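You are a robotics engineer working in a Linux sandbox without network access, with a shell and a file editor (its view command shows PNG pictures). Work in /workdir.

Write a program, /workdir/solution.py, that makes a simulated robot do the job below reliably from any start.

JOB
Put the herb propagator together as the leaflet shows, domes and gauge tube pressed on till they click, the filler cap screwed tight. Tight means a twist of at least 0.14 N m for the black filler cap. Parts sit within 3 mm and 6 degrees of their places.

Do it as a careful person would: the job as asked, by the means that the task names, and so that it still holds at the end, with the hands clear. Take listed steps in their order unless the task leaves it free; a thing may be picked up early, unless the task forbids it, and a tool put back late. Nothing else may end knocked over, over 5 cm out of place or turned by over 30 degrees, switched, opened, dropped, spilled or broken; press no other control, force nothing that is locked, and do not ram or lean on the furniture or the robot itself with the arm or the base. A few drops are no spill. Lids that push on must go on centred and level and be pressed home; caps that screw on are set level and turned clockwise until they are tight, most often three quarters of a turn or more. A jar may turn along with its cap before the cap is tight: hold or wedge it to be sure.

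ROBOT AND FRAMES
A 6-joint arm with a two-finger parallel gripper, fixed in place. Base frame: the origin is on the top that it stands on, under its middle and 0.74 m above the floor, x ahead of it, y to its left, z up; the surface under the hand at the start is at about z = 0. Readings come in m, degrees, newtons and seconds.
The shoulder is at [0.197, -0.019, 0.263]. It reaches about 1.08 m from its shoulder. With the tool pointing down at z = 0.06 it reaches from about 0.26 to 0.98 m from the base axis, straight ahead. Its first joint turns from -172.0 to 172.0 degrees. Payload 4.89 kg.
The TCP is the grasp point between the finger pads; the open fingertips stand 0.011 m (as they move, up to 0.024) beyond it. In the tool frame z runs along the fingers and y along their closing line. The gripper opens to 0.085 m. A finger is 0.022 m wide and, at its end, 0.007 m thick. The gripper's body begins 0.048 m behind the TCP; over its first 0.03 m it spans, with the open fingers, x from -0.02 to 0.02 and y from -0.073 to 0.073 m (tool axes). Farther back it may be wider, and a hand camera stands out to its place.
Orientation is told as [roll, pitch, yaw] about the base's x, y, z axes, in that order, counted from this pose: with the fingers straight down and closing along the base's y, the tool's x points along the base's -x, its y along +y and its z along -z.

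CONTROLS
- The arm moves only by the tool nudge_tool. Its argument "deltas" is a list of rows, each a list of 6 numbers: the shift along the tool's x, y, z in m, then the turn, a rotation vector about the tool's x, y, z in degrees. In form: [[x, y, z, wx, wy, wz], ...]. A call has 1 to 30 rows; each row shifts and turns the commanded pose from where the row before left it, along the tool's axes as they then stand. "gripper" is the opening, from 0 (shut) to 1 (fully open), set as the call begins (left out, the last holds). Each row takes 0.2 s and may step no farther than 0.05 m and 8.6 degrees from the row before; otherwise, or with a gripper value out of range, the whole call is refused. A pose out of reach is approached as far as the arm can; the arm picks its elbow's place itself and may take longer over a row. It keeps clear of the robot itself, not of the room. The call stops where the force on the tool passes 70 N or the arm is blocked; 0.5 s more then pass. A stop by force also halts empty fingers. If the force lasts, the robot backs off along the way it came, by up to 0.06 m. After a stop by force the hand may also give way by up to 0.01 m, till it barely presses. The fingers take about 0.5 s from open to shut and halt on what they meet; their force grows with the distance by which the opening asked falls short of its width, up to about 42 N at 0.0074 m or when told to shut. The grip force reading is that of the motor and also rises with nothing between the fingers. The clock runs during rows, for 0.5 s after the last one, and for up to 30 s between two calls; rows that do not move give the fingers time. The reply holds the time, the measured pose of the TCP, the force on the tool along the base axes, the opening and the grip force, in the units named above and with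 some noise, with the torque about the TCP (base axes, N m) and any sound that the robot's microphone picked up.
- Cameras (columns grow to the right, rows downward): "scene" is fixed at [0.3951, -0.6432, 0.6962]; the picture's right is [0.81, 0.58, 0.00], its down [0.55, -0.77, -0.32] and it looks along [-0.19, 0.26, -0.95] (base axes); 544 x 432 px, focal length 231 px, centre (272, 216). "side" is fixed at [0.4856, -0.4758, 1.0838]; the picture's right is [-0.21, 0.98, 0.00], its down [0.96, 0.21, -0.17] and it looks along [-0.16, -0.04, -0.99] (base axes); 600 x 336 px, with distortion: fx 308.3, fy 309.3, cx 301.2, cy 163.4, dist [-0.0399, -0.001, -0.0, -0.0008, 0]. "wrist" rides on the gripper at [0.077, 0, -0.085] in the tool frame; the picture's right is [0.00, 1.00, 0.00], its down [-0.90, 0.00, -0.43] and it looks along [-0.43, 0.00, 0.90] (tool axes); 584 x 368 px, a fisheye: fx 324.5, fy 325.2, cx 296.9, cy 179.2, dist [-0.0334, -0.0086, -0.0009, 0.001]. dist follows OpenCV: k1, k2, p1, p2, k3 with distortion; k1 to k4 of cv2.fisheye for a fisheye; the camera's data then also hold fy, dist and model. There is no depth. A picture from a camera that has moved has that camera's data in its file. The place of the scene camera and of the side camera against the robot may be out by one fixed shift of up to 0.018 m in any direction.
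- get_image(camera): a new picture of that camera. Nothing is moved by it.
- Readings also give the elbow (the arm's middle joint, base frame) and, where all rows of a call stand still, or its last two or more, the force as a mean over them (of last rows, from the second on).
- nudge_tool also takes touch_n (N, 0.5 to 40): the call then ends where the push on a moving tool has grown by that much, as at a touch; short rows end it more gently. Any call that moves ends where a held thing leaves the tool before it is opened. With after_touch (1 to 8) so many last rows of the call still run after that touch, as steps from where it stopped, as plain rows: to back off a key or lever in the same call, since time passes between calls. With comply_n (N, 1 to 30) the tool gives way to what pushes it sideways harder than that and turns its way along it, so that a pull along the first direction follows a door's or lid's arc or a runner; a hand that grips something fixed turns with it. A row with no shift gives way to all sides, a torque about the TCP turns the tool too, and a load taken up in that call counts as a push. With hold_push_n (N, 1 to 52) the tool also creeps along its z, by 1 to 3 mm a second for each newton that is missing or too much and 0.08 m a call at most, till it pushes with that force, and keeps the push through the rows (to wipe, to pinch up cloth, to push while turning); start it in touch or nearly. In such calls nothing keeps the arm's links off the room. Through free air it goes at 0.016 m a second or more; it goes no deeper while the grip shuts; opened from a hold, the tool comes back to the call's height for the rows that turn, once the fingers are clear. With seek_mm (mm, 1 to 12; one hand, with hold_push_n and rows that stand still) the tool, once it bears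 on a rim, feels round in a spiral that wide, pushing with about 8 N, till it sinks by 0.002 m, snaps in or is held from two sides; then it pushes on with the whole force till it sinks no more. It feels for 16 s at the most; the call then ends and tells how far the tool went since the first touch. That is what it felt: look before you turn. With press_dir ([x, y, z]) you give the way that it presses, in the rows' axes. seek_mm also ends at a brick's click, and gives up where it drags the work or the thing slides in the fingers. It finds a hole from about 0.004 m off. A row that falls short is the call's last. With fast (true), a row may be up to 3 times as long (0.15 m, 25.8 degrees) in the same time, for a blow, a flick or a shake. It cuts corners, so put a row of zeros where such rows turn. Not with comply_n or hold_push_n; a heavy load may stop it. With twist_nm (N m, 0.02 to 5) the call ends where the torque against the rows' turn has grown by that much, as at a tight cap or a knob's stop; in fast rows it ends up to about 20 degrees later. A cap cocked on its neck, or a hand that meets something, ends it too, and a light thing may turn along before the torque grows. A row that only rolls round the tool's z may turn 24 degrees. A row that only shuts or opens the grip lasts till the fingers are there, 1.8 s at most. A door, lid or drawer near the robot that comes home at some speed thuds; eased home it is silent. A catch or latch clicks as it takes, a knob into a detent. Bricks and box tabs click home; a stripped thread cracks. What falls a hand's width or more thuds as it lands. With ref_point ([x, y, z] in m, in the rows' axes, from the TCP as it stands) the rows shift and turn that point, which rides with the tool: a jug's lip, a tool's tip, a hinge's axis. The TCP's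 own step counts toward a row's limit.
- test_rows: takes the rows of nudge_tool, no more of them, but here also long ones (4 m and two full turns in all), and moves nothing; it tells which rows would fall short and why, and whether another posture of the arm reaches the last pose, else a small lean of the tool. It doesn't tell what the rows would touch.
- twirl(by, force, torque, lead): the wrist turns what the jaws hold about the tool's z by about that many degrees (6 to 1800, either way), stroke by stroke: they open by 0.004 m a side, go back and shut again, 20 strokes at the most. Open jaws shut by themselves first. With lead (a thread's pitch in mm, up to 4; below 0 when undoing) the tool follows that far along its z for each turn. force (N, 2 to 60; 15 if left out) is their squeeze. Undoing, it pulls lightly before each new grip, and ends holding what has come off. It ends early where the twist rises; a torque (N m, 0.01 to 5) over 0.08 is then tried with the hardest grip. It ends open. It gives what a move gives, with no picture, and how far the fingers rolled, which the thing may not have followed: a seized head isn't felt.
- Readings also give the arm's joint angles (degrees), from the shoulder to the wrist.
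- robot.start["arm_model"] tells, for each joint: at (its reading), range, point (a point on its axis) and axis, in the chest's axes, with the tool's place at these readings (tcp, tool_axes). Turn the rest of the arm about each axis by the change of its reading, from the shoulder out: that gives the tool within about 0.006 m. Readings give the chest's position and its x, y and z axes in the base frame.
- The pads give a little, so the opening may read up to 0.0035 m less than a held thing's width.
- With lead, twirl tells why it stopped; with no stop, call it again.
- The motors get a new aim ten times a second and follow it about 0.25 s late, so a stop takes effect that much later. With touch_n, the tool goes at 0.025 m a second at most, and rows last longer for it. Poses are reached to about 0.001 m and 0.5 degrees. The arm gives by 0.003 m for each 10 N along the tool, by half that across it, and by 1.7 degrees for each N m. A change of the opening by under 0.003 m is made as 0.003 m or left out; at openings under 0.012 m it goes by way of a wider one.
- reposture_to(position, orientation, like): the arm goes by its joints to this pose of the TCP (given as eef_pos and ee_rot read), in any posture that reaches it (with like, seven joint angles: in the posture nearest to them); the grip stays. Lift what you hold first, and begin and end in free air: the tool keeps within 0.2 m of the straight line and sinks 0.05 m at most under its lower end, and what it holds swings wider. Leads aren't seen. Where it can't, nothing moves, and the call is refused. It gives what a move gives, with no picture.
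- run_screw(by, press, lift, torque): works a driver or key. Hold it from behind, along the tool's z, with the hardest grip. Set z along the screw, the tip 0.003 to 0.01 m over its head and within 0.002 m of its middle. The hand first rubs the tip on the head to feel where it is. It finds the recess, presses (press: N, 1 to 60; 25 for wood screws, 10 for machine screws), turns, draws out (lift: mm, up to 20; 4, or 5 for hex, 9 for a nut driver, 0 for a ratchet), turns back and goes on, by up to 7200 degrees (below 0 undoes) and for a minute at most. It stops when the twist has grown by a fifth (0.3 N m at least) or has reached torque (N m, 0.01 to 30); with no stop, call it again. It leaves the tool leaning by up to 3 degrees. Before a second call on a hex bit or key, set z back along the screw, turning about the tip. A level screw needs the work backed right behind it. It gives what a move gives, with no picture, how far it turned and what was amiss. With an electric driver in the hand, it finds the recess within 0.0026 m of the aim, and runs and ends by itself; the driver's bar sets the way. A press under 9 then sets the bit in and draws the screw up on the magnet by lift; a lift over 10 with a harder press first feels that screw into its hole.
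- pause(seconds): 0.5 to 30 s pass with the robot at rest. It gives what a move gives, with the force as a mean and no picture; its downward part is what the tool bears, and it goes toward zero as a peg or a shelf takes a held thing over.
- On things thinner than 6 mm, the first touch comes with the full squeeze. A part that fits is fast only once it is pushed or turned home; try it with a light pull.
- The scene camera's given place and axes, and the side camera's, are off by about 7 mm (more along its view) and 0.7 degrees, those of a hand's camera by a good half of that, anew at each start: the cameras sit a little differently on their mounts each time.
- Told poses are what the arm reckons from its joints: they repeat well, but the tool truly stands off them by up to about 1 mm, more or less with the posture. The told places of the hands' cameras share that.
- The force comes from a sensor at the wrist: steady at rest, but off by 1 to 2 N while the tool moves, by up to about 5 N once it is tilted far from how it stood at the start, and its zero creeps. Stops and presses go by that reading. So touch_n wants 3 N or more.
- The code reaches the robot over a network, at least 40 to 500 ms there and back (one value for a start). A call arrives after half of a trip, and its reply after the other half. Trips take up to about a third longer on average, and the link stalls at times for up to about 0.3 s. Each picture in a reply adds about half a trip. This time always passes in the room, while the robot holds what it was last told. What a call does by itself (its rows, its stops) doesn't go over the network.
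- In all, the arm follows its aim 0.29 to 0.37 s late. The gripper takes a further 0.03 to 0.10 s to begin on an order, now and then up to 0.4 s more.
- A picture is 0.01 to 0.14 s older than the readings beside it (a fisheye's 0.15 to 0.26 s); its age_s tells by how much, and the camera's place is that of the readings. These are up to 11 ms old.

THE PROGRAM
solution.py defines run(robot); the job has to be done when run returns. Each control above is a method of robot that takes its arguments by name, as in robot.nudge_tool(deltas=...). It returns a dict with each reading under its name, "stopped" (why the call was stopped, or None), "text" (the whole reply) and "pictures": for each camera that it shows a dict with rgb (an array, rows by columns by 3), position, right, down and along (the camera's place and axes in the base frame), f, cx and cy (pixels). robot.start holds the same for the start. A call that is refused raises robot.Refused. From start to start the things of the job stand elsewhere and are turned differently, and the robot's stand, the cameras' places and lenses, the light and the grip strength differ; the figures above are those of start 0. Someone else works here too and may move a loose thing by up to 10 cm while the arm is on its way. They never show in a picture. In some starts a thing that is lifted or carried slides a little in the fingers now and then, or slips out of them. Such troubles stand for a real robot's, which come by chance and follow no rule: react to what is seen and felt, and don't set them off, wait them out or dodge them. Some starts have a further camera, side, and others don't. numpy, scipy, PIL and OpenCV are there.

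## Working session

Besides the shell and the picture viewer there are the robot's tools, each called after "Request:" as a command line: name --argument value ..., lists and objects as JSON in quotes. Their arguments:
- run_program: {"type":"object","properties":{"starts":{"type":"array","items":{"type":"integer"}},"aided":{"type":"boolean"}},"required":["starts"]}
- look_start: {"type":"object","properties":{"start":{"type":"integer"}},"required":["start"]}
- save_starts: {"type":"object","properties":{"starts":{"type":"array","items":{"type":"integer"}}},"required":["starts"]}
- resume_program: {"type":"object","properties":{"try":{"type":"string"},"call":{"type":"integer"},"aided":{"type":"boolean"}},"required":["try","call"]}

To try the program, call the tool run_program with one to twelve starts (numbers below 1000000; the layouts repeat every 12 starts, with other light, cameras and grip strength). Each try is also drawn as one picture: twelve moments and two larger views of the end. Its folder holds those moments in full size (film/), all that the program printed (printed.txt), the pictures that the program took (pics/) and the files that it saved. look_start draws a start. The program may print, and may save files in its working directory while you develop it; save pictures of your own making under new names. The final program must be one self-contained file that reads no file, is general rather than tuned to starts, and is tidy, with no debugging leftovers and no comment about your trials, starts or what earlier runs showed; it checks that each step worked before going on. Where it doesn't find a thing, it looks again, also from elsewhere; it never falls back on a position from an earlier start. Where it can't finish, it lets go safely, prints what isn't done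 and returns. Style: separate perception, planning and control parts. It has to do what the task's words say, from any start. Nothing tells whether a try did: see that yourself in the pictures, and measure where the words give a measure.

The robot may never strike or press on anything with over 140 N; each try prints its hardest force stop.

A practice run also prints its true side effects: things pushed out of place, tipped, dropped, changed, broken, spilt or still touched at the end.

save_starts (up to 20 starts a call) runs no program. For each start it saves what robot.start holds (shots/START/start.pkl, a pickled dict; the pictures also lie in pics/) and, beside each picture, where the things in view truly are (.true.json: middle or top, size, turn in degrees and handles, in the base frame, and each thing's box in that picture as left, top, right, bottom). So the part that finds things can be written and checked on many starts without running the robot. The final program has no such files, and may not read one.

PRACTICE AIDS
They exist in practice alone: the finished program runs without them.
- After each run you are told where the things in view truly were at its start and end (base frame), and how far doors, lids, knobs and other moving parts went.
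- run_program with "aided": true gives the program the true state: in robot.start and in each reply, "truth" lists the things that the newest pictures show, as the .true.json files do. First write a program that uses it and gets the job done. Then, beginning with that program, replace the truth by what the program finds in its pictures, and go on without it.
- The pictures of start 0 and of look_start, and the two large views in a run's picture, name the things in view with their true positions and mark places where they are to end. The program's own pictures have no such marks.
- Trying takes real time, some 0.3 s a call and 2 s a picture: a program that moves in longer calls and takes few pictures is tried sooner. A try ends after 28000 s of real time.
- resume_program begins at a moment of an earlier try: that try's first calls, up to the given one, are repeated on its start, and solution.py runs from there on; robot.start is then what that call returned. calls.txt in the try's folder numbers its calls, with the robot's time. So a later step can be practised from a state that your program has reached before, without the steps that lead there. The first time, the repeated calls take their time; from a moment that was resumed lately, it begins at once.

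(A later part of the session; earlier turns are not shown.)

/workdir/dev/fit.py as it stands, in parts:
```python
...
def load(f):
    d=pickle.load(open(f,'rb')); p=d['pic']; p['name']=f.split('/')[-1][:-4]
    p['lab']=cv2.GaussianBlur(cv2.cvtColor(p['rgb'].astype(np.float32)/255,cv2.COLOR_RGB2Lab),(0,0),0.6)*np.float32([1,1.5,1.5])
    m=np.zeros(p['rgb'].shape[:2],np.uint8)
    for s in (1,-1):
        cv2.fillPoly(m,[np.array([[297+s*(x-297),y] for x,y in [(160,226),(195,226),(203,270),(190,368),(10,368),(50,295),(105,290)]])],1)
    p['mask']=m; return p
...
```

```bash
cd /workdir; cat dev/base.py dev/lib.py dev/t.py dev/tab.py
```

```text
import numpy as np, cv2, pickle, json, math
from scipy.spatial.transform import Rotation as Rot
R0=np.diag([-1.,1.,-1.])
def rot_of(rpy): return Rot.from_euler('xyz',rpy,degrees=True).as_matrix()@R0
def rpy_of(R): return Rot.from_matrix(R@R0).as_euler('xyz',degrees=True)
class A:
    def __init__(s,robot):
        s.r=robot; s.take(robot.start); s.n=0
    def take(s,d):
        s.d=d; s.p=np.array(d['eef_pos'],float); s.R=rot_of(d['ee_rot']); return d
    def rows(s,p,R,step=0.045,astep=8.0):
        rv=Rot.from_matrix(s.R.T@R).as_rotvec(degrees=True)
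        n=max(1,int(np.ceil(max(np.linalg.norm(p-s.p)/step,np.linalg.norm(rv)/astep))))
        out=[];Rc=s.R.copy();dR=Rot.from_rotvec(rv/n,degrees=True).as_matrix()
        for i in range(n):
            out.append([float(v) for v in list(Rc.T@((p-s.p)/n))+list(rv/n)]); Rc=Rc@dR
        return out
    def go(s,p,R=None,step=0.045,**k):
        p=np.array(p,float); R=s.R if R is None else R
        rows=s.rows(p,R,step)
        while rows:
            d=s.take(s.r.nudge_tool(deltas=rows[:30],**k)); rows=rows[30:]
            if d['stopped']: print('stopped',d['stopped']); break
        return d
    def snap(s,name,cam='wrist'):
        d=s.r.get_image(camera=cam)
        pic=d['pictures'][cam]
        pickle.dump({'pic':pic,'d':{k:v for k,v in d.items() if k not in('pictures',)}},open(name+'.pkl','wb'))
        cv2.imwrite(name+'.png',pic['rgb'][:,:,::-1])
        return d
J1=np.array([0.06,0,0.263]); L2,L3,D4,D5,D6=0.425,0.392,0.134,0.1,0.242
QLO=np.array([-170,-95,2,-66,-170,-175.]); QHI=np.array([170,112,164,273,170,175.])
def fk(q):
    q=np.radians(q); er=np.array([np.cos(q[0]),np.sin(q[0]),0]); el=np.array([-er[1],er[0],0]); ez=np.array([0,0,1.])
    d=lambda a: np.sin(a)*er+np.cos(a)*ez
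    ph=q[1]+q[2]-q[3]+np.pi/2; u=d(ph); t0=d(ph+np.pi/2)
    W=J1+L2*d(q[1])+L3*d(q[1]+q[2])+D4*el+D5*u
    R=np.stack([-u,el,t0],1)
    R=R@Rot.from_rotvec([q[4]-np.pi/2,0,0]).as_matrix()@Rot.from_rotvec([0,0,q[5]]).as_matrix()
    return W+D6*R[:,2],R
def ik(p,R):
    W=np.asarray(p)-D6*R[:,2]-J1; r=np.hypot(W[0],W[1])
    if r<D4+1e-3: return None
    q1=np.arctan2(W[1],W[0])-np.arcsin(D4/r)
    er=np.array([np.cos(q1),np.sin(q1),0]); el=np.array([-er[1],er[0],0])
    u=np.cross(R[:,2],el); u/=np.linalg.norm(u); ph=np.arctan2(u@er,u[2])
    if ph<-np.pi/2: ph+=2*np.pi
    V=W-D5*u; a,b=V@er,V[2]; c=(a*a+b*b-L2*L2-L3*L3)/(2*L2*L3)
    if abs(c)>1: return None
    q3=np.arccos(c); q2=np.arctan2(a,b)-np.arctan2(L3*np.sin(q3),L2+L3*c)
    q4=q2+q3-ph+np.pi/2; t0=np.cross(el,u)
    q5=np.pi/2+np.arctan2(-R[:,2]@el,R[:,2]@t0)
    y0=np.cross(R[:,2],-u); q6=np.arctan2(R[:,0]@y0,R[:,0]@-u)
    q=np.degrees([q1,q2,q3,q4,q5,q6]); q[0]=(q[0]+180)%360-180
    return q if np.all(q>=QLO) and np.all(q<=QHI) else None
CAM=np.array([0.077,0,-0.085]); CT=25.5
def view_pose(target,dist,az,elev):
    # camera looks along azimuth az, elev degrees below the horizon
    R=Rot.from_euler('z',az,degrees=True).as_matrix()@Rot.from_euler('y',elev-(90-CT),degrees=True).as_matrix()@R0
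    al=R@np.array([-np.sin(np.radians(CT)),0,np.cos(np.radians(CT))])
    return np.array(target)-dist*al-R@CAM,R
def gojoint(a,p,R,**k):
    q1=ik(p,R)
    if q1 is None: print('no ik',p); return None
    q0=ik(a.p,a.R); n=2
    while True:
        ps=[fk(q0+(q1-q0)*i/n) for i in range(n+1)]
        rows=[]
        for (pa,Ra),(pb,Rb) in zip(ps,ps[1:]):
            rows.append([float(v) for v in np.r_[Ra.T@(pb-pa),Rot.from_matrix(Ra.T@Rb).as_rotvec(degrees=True)]])
        r=np.array(rows)
        if np.linalg.norm(r[:,:3],axis=1).max()<0.048 and np.linalg.norm(r[:,3:],axis=1).max()<8.4: break
        n+=1
    while rows:
        d=a.take(a.r.nudge_tool(deltas=rows[:30],**k)); rows=rows[30:]
        if d['stopped']: print('stopped',d['stopped']); break
    return d
def hop(a,p,R,z=0.2,**k):
    if ik(p,R) is None: print('no ik',p); return None
    if a.p[2]<z-0.01: a.go([a.p[0],a.p[1],z])
    gojoint(a,[p[0],p[1],max(z,p[2])],R,**k)
    return a.go(p,R)
import glob,pickle,json,os,time,sys
for _f in sorted(glob.glob('/workdir/src/[1-6]_*.py')): exec(compile(open(_f).read(),_f,'exec'))
np.set_printoptions(precision=4,suppress=True,linewidth=160)
PAL=np.array([[150,190,220],[255,255,255],[30,30,30],[0,150,0],[255,60,0],[0,255,255],[0,110,255],[0,0,220],[90,90,90]],np.uint8)
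def loadpic(f):
    p=json.load(open(f[:-4]+'.json')); p['rgb']=cv2.imread(f)[:,:,::-1].copy(); return p
def overlay(view,things,others=None,sc=2,blind=False):
    im=cv2.resize(view.picture['rgb'][:,:,::-1],None,fx=sc,fy=sc,interpolation=cv2.INTER_CUBIC)
    if blind:
        c,_=cv2.findContours(cv2.resize(view.blind,None,fx=sc,fy=sc),cv2.RETR_LIST,cv2.CHAIN_APPROX_SIMPLE); cv2.drawContours(im,c,-1,(255,255,0),1)
    for t in things:
        tr=Trace(view,t,things if others is None else others,2)
        for u in view.project(tr.points): cv2.circle(im,tuple((((u+0.5)*sc-0.5)*16).astype(int).tolist()),14,(255,0,255),-1,cv2.LINE_AA,4)
    return im
KINDS={'green herb trough':TROUGH,'cream pot deck':DECK,'felt wick bar':WICK,'red float':FLOAT,'clear gauge tube':TUBE,'black filler cap':CAP,'clear dome':DOME,'orange basil pot':POTS[ORANGE],'yellow thyme pot':POTS[YELLOW],'blue mint pot':POTS[BLUE]}
def truth(s):
    T={(t['name'],tuple(np.round(t['centre'],2))):t for k in range(s%12,40,12) for f in glob.glob(f'/workdir/shots/{k}/pics/*.true.json') for t in json.load(open(f))['things']}
    out=[]
    for t in T.values():
        if not any(o['name']==t['name'] and np.linalg.norm(np.subtract(o['centre'],t['centre']))<0.02 for o in out): out.append(t)
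    return out
exec(open('dev/lib.py').read())
V=pickle.load(open('dev/V7b.pkl','rb'))
mount=displacement([V['hx']*MM,V['hy']*MM,V['hz']*MM,V['ha'],V['hb'],V['hc']])
L=lambda n,m=mount: View(pickle.load(open(f'runs/004_start7/{n}.pkl','rb'))['pic'],m,0.085)
tr=Thing('t',TROUGH,shift(.259,-.523)@turn(z=91)); dk=Thing('d',DECK,shift(.14,-.52)@turn(z=90))
vs=[L(n,np.eye(4)) for n in 'mid0 mid1 mid2 mid3'.split()]
t=time.time()
sp=(.004,.004,0,0,0,1)
print(fit_edges(vs,[Group([tr],tr.pose,sp),Group([dk],dk.pose,sp)],[tr,dk],(.003,.003,.003,.4,.4,.4),(14,8,4,3)).values(),time.time()-t)
print(difference(np.eye(4),vs[0].mount),difference(np.eye(4),mount),difference(np.eye(4),tr.pose),difference(np.eye(4),dk.pose))
ims=[]
for n,sh,att in [('pot1',POTS[ORANGE],np.eye(4)),('dome1',DOME,np.eye(4)),('float1',FLOAT,np.eye(4)),('tube1',TUBE,turn(y=90)),('cap1',CAP,np.eye(4)),('wick1',WICK,np.eye(4)),('ring1',DECK,np.eye(4)),('mid0',TROUGH,np.eye(4))]:
    v=L(n); t=time.time(); known=[STAND]+[k for k in (tr,dk) if k.shape is not sh]
    f=detect([v],sh,known,[att]); t1=time.time()-t
    th=Thing(n,sh,f[0][1]); m0=th.middle
    s=fit_edges([v],[Group([th],shift(*th.middle),(.002,.002,0,0,0,0 if sh.spin==0 and lean(att)<1 else 3))],known)
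    print(n,[round(a,2) for a,_ in f[:4]],m0,th.middle,heading(th.pose[:3,0 if lean(att)<1 else 2]).round(1),s[th],round(t1,2),round(time.time()-t-t1,2))
    im=overlay(v,[th],known,blind=True)
    ims.append(im[118:618,344:844] if sh.radius<0.07 else cv2.resize(im,(1000,630))[60:560])
cv2.imwrite('dev/a.png',np.vstack([np.hstack(ims[:4]),np.hstack(ims[5:7])]))
import json,glob
for s in range(12):
    T={}
    for f in glob.glob(f'shots/{s}/pics/*.true.json'):
        for t in json.load(open(f))['things']:
            T[(t['name'],tuple(t['centre']))]=t
    print('start',s)
    for k in sorted(T):
        t=T[k]; c=t['centre']
        import math
        print('  %-26s %s %s yaw %s tilt %s z %s r=%.2f'%(t['name'],c,t['size'],t['yaw'],t['tilt'],t['foot_top_z'],math.hypot(c[0]-0.06,c[1])), {a:b for a,b in t.items() if a not in('name','centre','size','yaw','tilt','foot_top_z','box')} or '')
```

```bash
cd /workdir; ls runs/003_start0 runs/004_start7 | head -120; python3 dev/tab.py | awk '{print}' | sed -e 's/tilt.*r=/r=/' -e 's/\] \[[^]]*\]/]/' | head -170
```

```text
runs/003_start0:
calls.txt
film
film.png
leaf0.pkl
leaf0.png
leaf1.pkl
leaf1.png
leaf2.pkl
leaf2.png
leaf3.pkl
leaf3.png
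leaf4.pkl
leaf4.png
leaf5.pkl
leaf5.png
leaf6.pkl
leaf6.png
leaf7.pkl
leaf7.png
leaf8.pkl
leaf8.png
pics
printed.txt
solution.py

runs/004_start7:
calls.txt
cap0.pkl
cap0.png
cap1.pkl
cap1.png
collar0.pkl
collar0.png
collar1.pkl
collar1.png
dome0.pkl
dome0.png
dome1.pkl
dome1.png
dome2.pkl
dome2.png
film
film.png
float0.pkl
float0.png
float1.pkl
float1.png
fring0.pkl
fring0.png
fring1.pkl
fring1.png
fring2.pkl
fring2.png
g0.pkl
g0.png
g100.pkl
g100.png
g30.pkl
g30.png
g50.pkl
g50.png
g75.pkl
g75.png
gs0.pkl
gs0.png
gs100.pkl
gs100.png
gs30.pkl
gs30.png
gs50.pkl
gs50.png
gs75.pkl
gs75.png
mid0.pkl
mid0.png
mid1.pkl
mid1.png
mid2.pkl
mid2.png
mid3.pkl
mid3.png
neck0.pkl
neck0.png
neck1.pkl
neck1.png
neck2.pkl
neck2.png
pics
pot0.pkl
pot0.png
pot1.pkl
pot1.png
pot2.pkl
pot2.png
printed.txt
ring0.pkl
ring0.png
ring1.pkl
ring1.png
solution.py
tube0.pkl
tube0.png
tube1.pkl
tube1.png
tube2.pkl
tube2.png
tube3.pkl
tube3.png
tube4.pkl
tube4.png
wick0.pkl
wick0.png
wick1.pkl
wick1.png
start 0
  black filler cap           [0.32, -0.159, 0.008] yaw 34.0 r=0.30 
  blue mint pot              [0.462, -0.504, 0.033] yaw -136.0 r=0.64 
  clear dome                 [0.195, -0.145, 0.031] yaw 65.0 r=0.20 
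  clear dome                 [0.262, -0.253, 0.031] yaw -21.0 r=0.32 
  clear dome                 [0.455, -0.356, 0.031] yaw -132.0 r=0.53 
  clear gauge tube           [0.156, -0.321, 0.013] yaw 154.0 r=0.34 
  cream pot deck             [0.117, -0.559, 0.01] yaw 90.0 r=0.56 
  felt wick bar              [0.228, -0.814, 0.009] yaw 167.0 r=0.83 
  green herb trough          [0.265, -0.516, 0.035] yaw 87.0 r=0.56 
  herb propagator leaflet    [-0.065, -0.505, 0.133] yaw 92.0 r=0.52 
  orange basil pot           [0.008, -0.771, 0.033] yaw 15.0 r=0.77 
  red float                  [0.124, -0.383, 0.034] yaw 24.0 r=0.39 
  yellow thyme pot           [0.285, -0.979, 0.033] yaw 28.0 r=1.00 
start 1
  black filler cap           [0.328, -0.137, 0.008] yaw -74.0 r=0.30 
  blue mint pot              [0.808, -0.243, 0.033] yaw -23.0 r=0.79 
  clear dome                 [0.176, -0.371, 0.031] yaw 80.0 r=0.39 
  clear dome                 [0.204, -0.202, 0.031] yaw -34.0 r=0.25 
  clear dome                 [0.303, -0.215, 0.031] yaw 91.0 r=0.32 
  clear gauge tube           [0.342, -0.333, 0.013] yaw -75.0 r=0.44 
  cream pot deck             [0.594, -0.361, 0.01] yaw -9.0 r=0.64 
  felt wick bar              [0.874, -0.411, 0.009] yaw -84.0 r=0.91 
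  green herb trough          [0.569, -0.219, 0.035] yaw 179.0 r=0.55 
  orange basil pot           [0.736, 0.019, 0.033] yaw 166.0 r=0.68 
  red float                  [0.247, -0.036, 0.034] yaw 143.0 r=0.19 
  yellow thyme pot           [0.583, -0.036, 0.033] yaw 55.0 r=0.52 
start 2
  black filler cap           [0.277, 0.777, 0.008] yaw -114.0 r=0.81 
  blue mint pot              [0.314, 0.408, 0.033] yaw 93.0 r=0.48 
  clear dome                 [0.012, 0.804, 0.031] yaw 168.0 r=0.81 
  clear dome                 [0.248, 0.696, 0.031] yaw 177.0 r=0.72 
  clear dome                 [0.3, 0.601, 0.031] yaw 100.0 r=0.65 
  clear gauge tube           [0.092, 0.945, 0.013] yaw -1.0 r=0.95 
  cream pot deck             [0.006, 0.531, 0.01] yaw 80.0 r=0.53 
  felt wick bar              [-0.041, 0.275, 0.009] yaw 102.0 r=0.29 
  green herb trough          [0.145, 0.555, 0.035] yaw 88.0 r=0.56 
  orange basil pot           [0.183, 0.298, 0.033] yaw 104.0 r=0.32 
  red float                  [0.093, 0.773, 0.034] yaw 158.0 r=0.77 
  yellow thyme pot           [0.247, 0.161, 0.033] yaw -100.0 r=0.25 
start 3
  black filler cap           [0.244, -0.323, 0.008] yaw 35.0 r=0.37 
  blue mint pot              [0.311, -0.604, 0.033] yaw 123.0 r=0.65 
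  clear dome                 [0.3, -0.073, 0.031] yaw 144.0 r=0.25 
  clear dome                 [0.382, -0.306, 0.031] yaw 120.0 r=0.44 
  clear dome                 [0.482, -0.321, 0.031] yaw -126.0 r=0.53 
  clear gauge tube           [0.283, -0.183, 0.013] yaw -6.0 r=0.29 
  cream pot deck             [0.133, -0.387, 0.01] yaw -83.0 r=0.39 
  felt wick bar              [0.276, -0.853, 0.009] yaw -163.0 r=0.88 
  green herb trough          [0.395, -0.462, 0.035] yaw 172.0 r=0.57 
  herb propagator leaflet    [-0.064, -0.47, 0.133] yaw 90.0 r=0.49 
  orange basil pot           [0.154, -0.707, 0.033] yaw -4.0 r=0.71 
  red float                  [0.342, -0.167, 0.034] yaw -95.0 r=0.33 
  yellow thyme pot           [0.376, -0.715, 0.033] yaw -101.0 r=0.78 
start 4
  black filler cap           [0.229, -0.025, 0.008] yaw 28.0 r=0.17 
  blue mint pot              [0.642, 0.07, 0.033] yaw -4.0 r=0.59 
  clear dome                 [0.075, -0.251, 0.031] yaw 74.0 r=0.25 
  clear dome                 [0.355, 0.049, 0.031] yaw -123.0 r=0.30 
  clear dome                 [0.571, -0.026, 0.031] yaw -86.0 r=0.51 
  clear gauge tube           [0.162, -0.142, 0.013] yaw 97.0 r=0.17 
  cream pot deck             [0.521, -0.258, 0.01] yaw 179.0 r=0.53 
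  felt wick bar              [0.86, -0.349, 0.009] yaw 143.0 r=0.87 
  green herb trough          [0.551, -0.137, 0.035] yaw -179.0 r=0.51 
  orange basil pot           [0.787, -0.177, 0.033] yaw 57.0 r=0.75 
  red float                  [0.282, -0.131, 0.034] yaw -116.0 r=0.26 
  yellow thyme pot           [0.934, -0.074, 0.033] yaw -123.0 r=0.88 
start 5
  black filler cap           [0.237, -0.404, 0.008] yaw -18.0 r=0.44 
  blue mint pot              [0.247, -0.879, 0.033] yaw -38.0 r=0.90 
  clear dome                 [0.146, -0.289, 0.031] yaw -43.0 r=0.30 
  clear dome                 [0.429, -0.326, 0.031] yaw 107.0 r=0.49 
  clear dome                 [0.446, -0.415, 0.031] yaw -172.0 r=0.57 
  clear gauge tube           [0.49, -0.135, 0.013] yaw 23.0 r=0.45 
  cream pot deck             [0.127, -0.522, 0.01] yaw -103.0 r=0.53 
  felt wick bar              [0.058, -0.869, 0.009] yaw 38.0 r=0.87 
  green herb trough          [0.4, -0.625, 0.035] yaw 148.0 r=0.71 
  orange basil pot           [0.347, -0.818, 0.033] yaw -28.0 r=0.87 
  red float                  [0.348, -0.427, 0.034] yaw -82.0 r=0.52 
  yellow thyme pot           [0.459, -0.928, 0.033] yaw 46.0 r=1.01 
start 6
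  black filler cap           [0.201, -0.122, 0.008] yaw -73.0 r=0.19 
  blue mint pot              [0.897, -0.207, 0.033] yaw 112.0 r=0.86 
  clear dome                 [0.142, -0.276, 0.031] yaw -44.0 r=0.29 
  clear dome                 [0.24, -0.297, 0.031] yaw -153.0 r=0.35 
  clear dome                 [0.284, -0.104, 0.031] yaw 15.0 r=0.25 
  clear gauge tube           [0.38, -0.301, 0.013] yaw 74.0 r=0.44 
  cream pot deck             [0.572, -0.34, 0.01] yaw -170.0 r=0.61 
  felt wick bar              [0.778, -0.499, 0.009] yaw 82.0 r=0.87 
  green herb trough          [0.548, -0.108, 0.035] yaw -152.0 r=0.50 
  herb propagator leaflet    [0.52, -0.564, 0.133] yaw -180.0 r=0.73 
  orange basil pot           [0.921, -0.357, 0.033] yaw 12.0 r=0.93 
  red float                  [0.3, -0.383, 0.034] yaw -127.0 r=0.45 
  yellow thyme pot           [0.778, -0.105, 0.033] yaw 14.0 r=0.73 
start 7
  black filler cap           [0.109, -0.306, 0.008] yaw 169.0 r=0.31 
  blue mint pot              [0.418, -0.852, 0.033] yaw -3.0 r=0.92 
  clear dome                 [0.185, -0.171, 0.031] yaw 118.0 r=0.21 
  clear dome                 [0.293, -0.247, 0.031] yaw -136.0 r=0.34 
  clear dome                 [0.437, -0.393, 0.031] yaw -146.0 r=0.54 
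  clear gauge tube           [0.524, -0.408, 0.013] yaw -104.0 r=0.62 
  cream pot deck             [0.14, -0.52, 0.01] yaw 90.0 r=0.53 
  felt wick bar              [0.053, -0.847, 0.009] yaw -61.0 r=0.85 
  green herb trough          [0.259, -0.523, 0.035] yaw 91.0 r=0.56 
  herb propagator leaflet    [-0.048, -0.51, 0.133] yaw 96.0 r=0.52 
  orange basil pot           [0.368, -0.585, 0.033] yaw 84.0 r=0.66 
  red float                  [0.2, -0.296, 0.034] yaw -106.0 r=0.33 
  yellow thyme pot           [0.168, -0.86, 0.033] yaw 111.0 r=0.87 
start 8
  black filler cap           [-0.047, -0.316, 0.008] yaw 166.0 r=0.33 
  blue mint pot              [0.499, -0.606, 0.033] yaw 159.0 r=0.75 
  clear dome                 [-0.142, -0.274, 0.031] yaw -43.0 r=0.34 
  clear dome                 [0.038, -0.346, 0.031] yaw -152.0 r=0.35 
  clear dome                 [0.296, -0.39, 0.031] yaw -135.0 r=0.46 
  clear gauge tube           [-0.053, -0.461, 0.013] yaw -92.0 r=0.47 
  cream pot deck             [0.102, -0.605, 0.01] yaw 129.0 r=0.61 
  felt wick bar              [0.36, -0.844, 0.009] yaw 98.0 r=0.90 
  green herb trough          [0.215, -0.536, 0.035] yaw 136.0 r=0.56 
  orange basil pot           [0.415, -0.456, 0.033] yaw -106.0 r=0.58 
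  red float                  [0.198, -0.279, 0.034] yaw 39.0 r=0.31 
  yellow thyme pot           [0.415, -0.723, 0.033] yaw -28.0 r=0.81 
start 9
  black filler cap           [0.303, -0.227, 0.008] yaw 175.0 r=0.33 
  blue mint pot              [0.288, -0.762, 0.033] yaw -110.0 r=0.80 
  clear dome                 [0.143, -0.386, 0.031] yaw -14.0 r=0.39 
  clear dome                 [0.403, -0.382, 0.031] yaw -104.0 r=0.51 
  clear dome                 [0.424, -0.278, 0.031] yaw 111.0 r=0.46 
  clear gauge tube           [0.257, -0.06, 0.013] yaw 94.0 r=0.21 
  cream pot deck             [0.163, -0.594, 0.01] yaw 91.0 r=0.60 
  felt wick bar              [0.048, -0.813, 0.009] yaw -167.0 r=0.81 
  green herb trough          [0.285, -0.52, 0.035] yaw 90.0 r=0.57 
  orange basil pot           [0.425, -0.513, 0.033] yaw 91.0 r=0.63 
  red float                  [0.173, -0.3, 0.034] yaw -130.0 r=0.32 
  yellow thyme pot           [0.44, -0.632, 0.033] yaw -140.0 r=0.74 
start 10
  black filler cap           [0.288, -0.374, 0.008] yaw -149.0 r=0.44 
  blue mint pot              [0.41, -0.753, 0.033] yaw -2.0 r=0.83 
  clear dome                 [0.199, -0.123, 0.031] yaw -135.0 r=0.19 
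  clear dome                 [0.413, -0.083, 0.031] yaw 77.0 r=0.36 
  clear dome                 [0.437, -0.398, 0.031] yaw -164.0 r=0.55 
  clear gauge tube           [0.362, -0.288, 0.013] yaw 179.0 r=0.42 
  cream pot deck             [0.143, -0.46, 0.01] yaw 89.0 r=0.47 
  felt wick bar              [0.154, -0.771, 0.009] yaw 86.0 r=0.78 
  green herb trough          [0.385, -0.563, 0.035] yaw 20.0 r=0.65 
  herb propagator leaflet    [-0.025, -0.465, 0.133] yaw 89.0 r=0.47 
  orange basil pot           [0.282, -0.732, 0.033] yaw 152.0 r=0.76 
  red float                  [0.242, -0.28, 0.034] yaw -169.0 r=0.33 
  yellow thyme pot           [0.32, -0.873, 0.033] yaw 3.0 r=0.91 
start 11
  black filler cap           [0.165, -0.282, 0.008] yaw 48.0 r=0.30 
  blue mint pot              [0.243, -0.76, 0.033] yaw -128.0 r=0.78 
  clear dome                 [0.239, -0.294, 0.031] yaw -88.0 r=0.34 
  clear dome                 [0.338, -0.133, 0.031] yaw 143.0 r=0.31 
  clear dome                 [0.344, -0.223, 0.031] yaw -3.0 r=0.36 
  clear gauge tube           [0.178, -0.161, 0.013] yaw 62.0 r=0.20 
  cream pot deck             [0.195, -0.532, 0.01] yaw 97.0 r=0.55 
  felt wick bar              [0.047, -0.821, 0.009] yaw 180.0 r=0.82 
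  green herb trough          [0.324, -0.514, 0.035] yaw 91.0 r=0.58 
  herb propagator leaflet    [-0.06, -0.471, 0.133] yaw 92.0 r=0.49 
  orange basil pot           [0.507, -0.641, 0.033] yaw 24.0 r=0.78 
  red float                  [0.414, -0.26, 0.034] yaw 14.0 r=0.44 
  yellow thyme pot           [0.417, -0.827, 0.033] yaw -127.0 r=0.90 
```

View /workdir/dev/a.png

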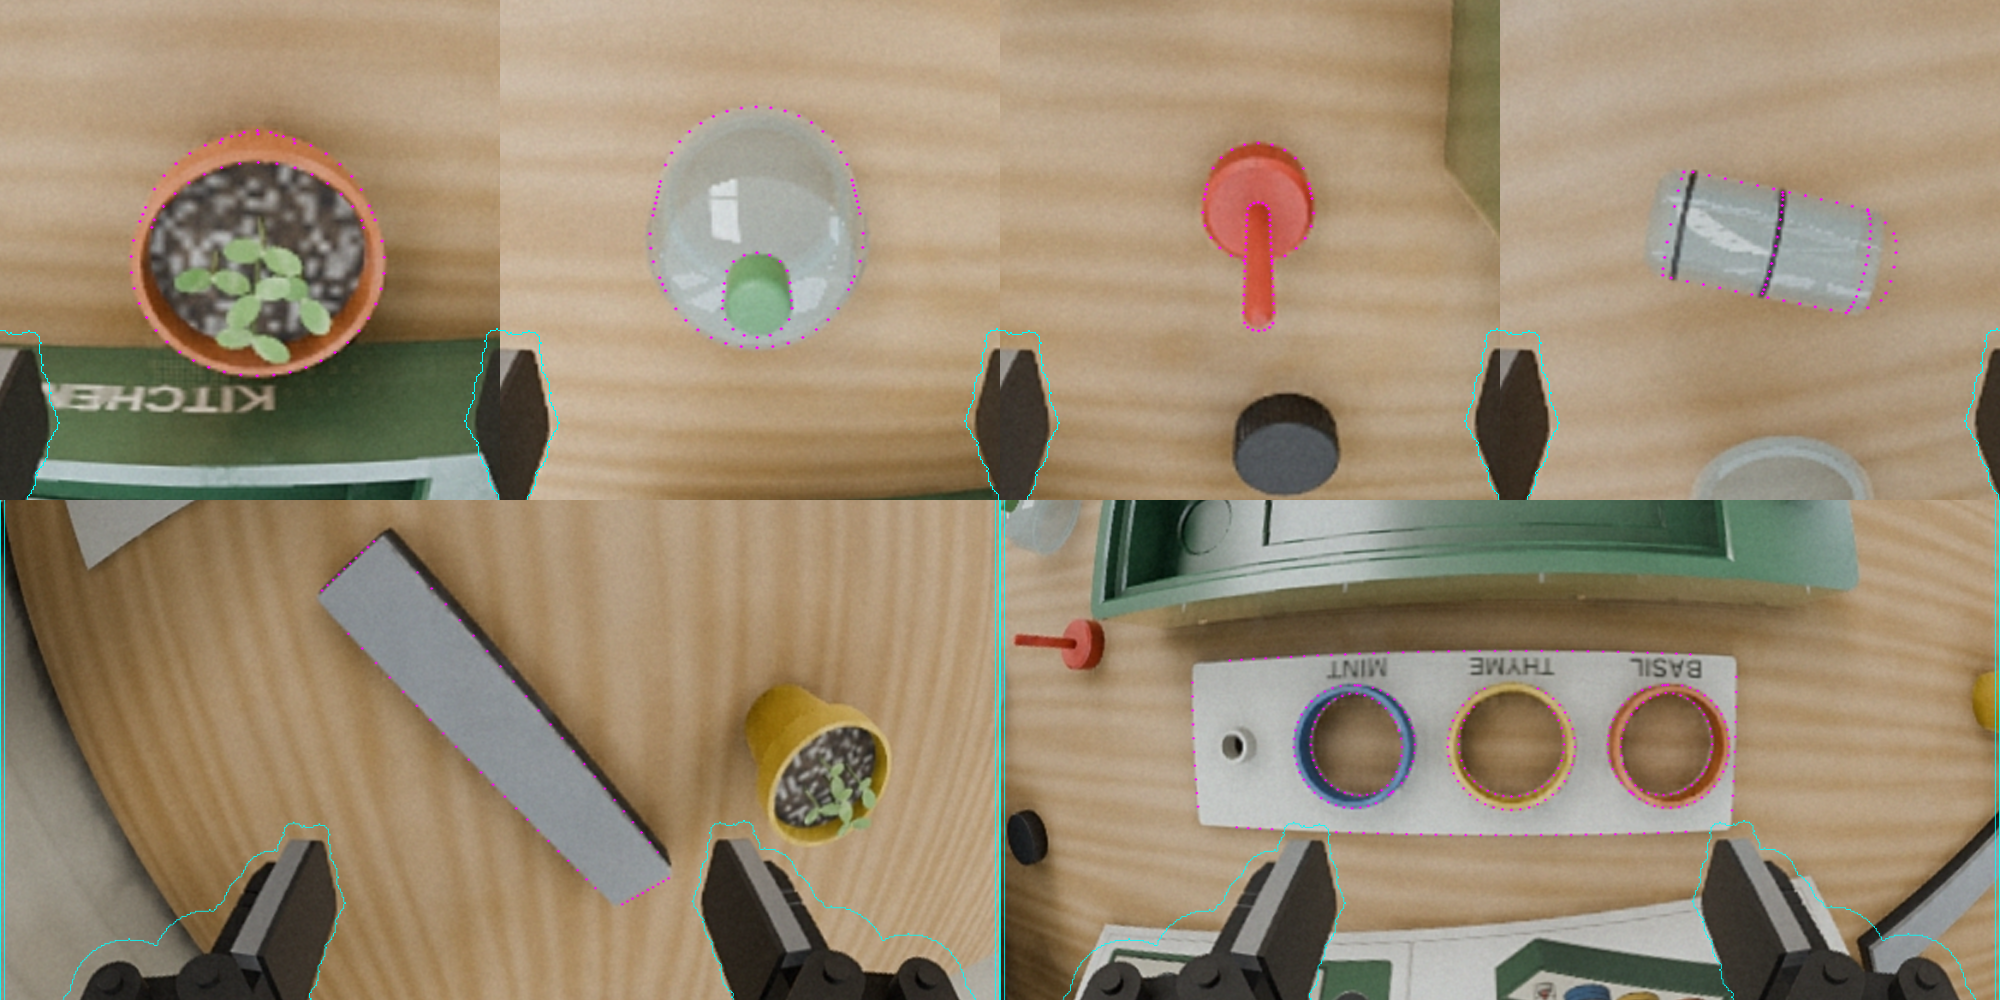

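```bash
cd /workdir; python3 - <<'E'
import pickle,glob,numpy as np
np.set_printoptions(precision=4,suppress=True)
S=[pickle.load(open(f,'rb')) for f in sorted(glob.glob('shots/*/start.pkl'))]
print(S[0].keys()); print(S[0]['arm_model'])
print({tuple(np.round(s['chest position'],3)) for s in S})
m=S[0]['arm_model']
print({tuple(np.round(s['arm_model']['joints'][0]['point'],3)) if 'joints' in s['arm_model'] else None for s in S})
print([ (sorted(s['pictures'])) for s in S][:8])
E
tail -5 runs/005_start7/calls.txt; head -c 1500 runs/005_start7/printed.txt
```

```text
dict_keys(['stopped', 'text', 't', 'eef_pos', 'ee_rot', 'contact_force', 'ft_torque', 'width', 'finger_force', 'joint angles', 'elbow', 'chest position', 'chest axes', 'pictures', 'arm_model'])
{'at': [-97.84, 2.62, 0.0, 101.87, 104.47, 90.03, -97.78], 'range': [[-170.0, 170.0], [-95.0, 112.0], [0.0, 0.0], [2.0, 164.0], [-66.0, 273.0], [-170.0, 170.0], [-175.0, 175.0]], 'point': [[0.06, 0.0, 0.0], [0.1967, -0.0188, 0.0], [0.1967, -0.0188, 0.0], [0.0643, -0.0202, 0.4246], [0.0125, -0.3962, 0.3266], [0.1383, -0.4135, 0.3266], [0.1246, -0.5125, 0.2265]], 'axis': [[0.0, 0.0, 1.0], [0.9906, -0.1365, 0.0], [0.0, 0.0, 0.0], [0.9906, -0.1365, 0.0], [-0.9906, 0.1365, 0.0], [0.1365, 0.9906, 0.0002], [-0.0006, 0.0003, -1.0]], 'slides': [False, False, False, False, False, False, False], 'tcp': [0.1245, -0.5125, 0.0845], 'tool_axes': [[-1.0, 0.0012, 0.0006], [0.0012, 1.0, 0.0003], [-0.0006, 0.0003, -1.0]]}
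{(np.float64(-0.001), np.float64(0.0), np.float64(0.263)), (np.float64(-0.0), np.float64(-0.0), np.float64(0.263))}
{None}
[['scene', 'side', 'wrist'], ['scene', 'side', 'wrist'], ['scene', 'side', 'wrist'], ['scene', 'side', 'wrist'], ['scene', 'side', 'wrist'], ['scene', 'side', 'wrist'], ['scene', 'side', 'wrist'], ['scene', 'side', 'wrist']]
48 62.5 s test_rows
49 63.0 s test_rows
50 63.4 s test_rows
51 63.8 s test_rows
52 64.3 s test_rows
no ik [ 0.13742758 -0.80821136  0.32455547]
[0.229, -0.025, 0.03] 0 0 None would fall short: row 1 (row 1: the arm would meet the robot's body; short by 0.142 m and 17.0 degrees; no clear posture reaches the last pose from here; it does with the tool turned by [2.0, 15.0, 0.0] degrees about the base axes)
[0.229, -0.025, 0.03] 0 180 None would fall short: row 1 (row 1: the arm would meet the robot's body; short by 0.142 m and 43.0 degrees; no clear posture reaches the last pose from here; it does with the tool turned by [-9.0, 12.0, 0.0] degrees about the base axes)
[0.229, -0.025, 0.03] 15 0 None would fall short: row 1 (row 1: the arm would meet the robot's body; short by 0.085 m and 11.0 degrees; another posture of the arm reaches the last pose)
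[0.229, -0.025, 0.03] 15 180 None would fall short: row 1 (row 1: the arm would meet the robot's body; short by 0.087 m and 26.0 degrees; another posture of the arm reaches the last pose)
[0.229, -0.025, 0.03] 30 0 [-36.  15. 156. 144. 103. -24.] every row is in reach
[0.229, -0.025, 0.03] 30 180 [-36.  15. 156. 144. 103. 156.] every row is in reach
[0.229, -0.025, 0.03] 45 0 [-31.  23. 146. 127. 106. -17.] every row is in reach
[0.229, -0.025, 0.03] 45 180 [-31.  23. 146. 127. 106. 163.] every row is in reach
[0.162, -0.142, 0.03] 0 0 None would fall short: row 1 (row 1: the arm would meet the robot's body; short by 0.121 m and 1.0 degrees; no clear posture reaches the last pose from here)
[0.162, -0.142, 0.03] 0 180 None would fa
```

```bash
cd /workdir; python3 dev/mt.py dev/b.png 3 1 0 runs/003_start0/leaf[0-5].png 2>&1 | tail -3; cat dev/mt.py
```

```text
    x0,y0,x1,y1=map(int,crop.split(',')); im=im[y0:y1,x0:x1]
    ^^^^^^^^^^^
ValueError: not enough values to unpack (expected 4, got 1)
import sys,cv2,numpy as np
# usage: mt.py out cols scale crop(x0,y0,x1,y1 or -) files...
out,cols,sc,crop=sys.argv[1],int(sys.argv[2]),float(sys.argv[3]),sys.argv[4]
ims=[]
for f in sys.argv[5:]:
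    im=cv2.imread(f)
    if crop!='-':
        x0,y0,x1,y1=map(int,crop.split(',')); im=im[y0:y1,x0:x1]
    im=cv2.resize(im,None,fx=sc,fy=sc,interpolation=cv2.INTER_CUBIC if sc>1 else cv2.INTER_AREA)
    cv2.putText(im,f.split('/')[-1][:-4],(3,14),0,0.5,(0,0,255),1); ims.append(im)
h=max(i.shape[0] for i in ims); w=max(i.shape[1] for i in ims)
ims=[np.pad(i,((0,h-i.shape[0]),(0,w-i.shape[1]),(0,0))) for i in ims]
while len(ims)%cols: ims.append(np.zeros_like(ims[0]))
cv2.imwrite(out,np.vstack([np.hstack(ims[i:i+cols]) for i in range(0,len(ims),cols)]))
```

```bash
cd /workdir; python3 dev/mt.py dev/b.png 3 1.1 - runs/003_start0/leaf[0-8].png
```

```text
(no output)
```

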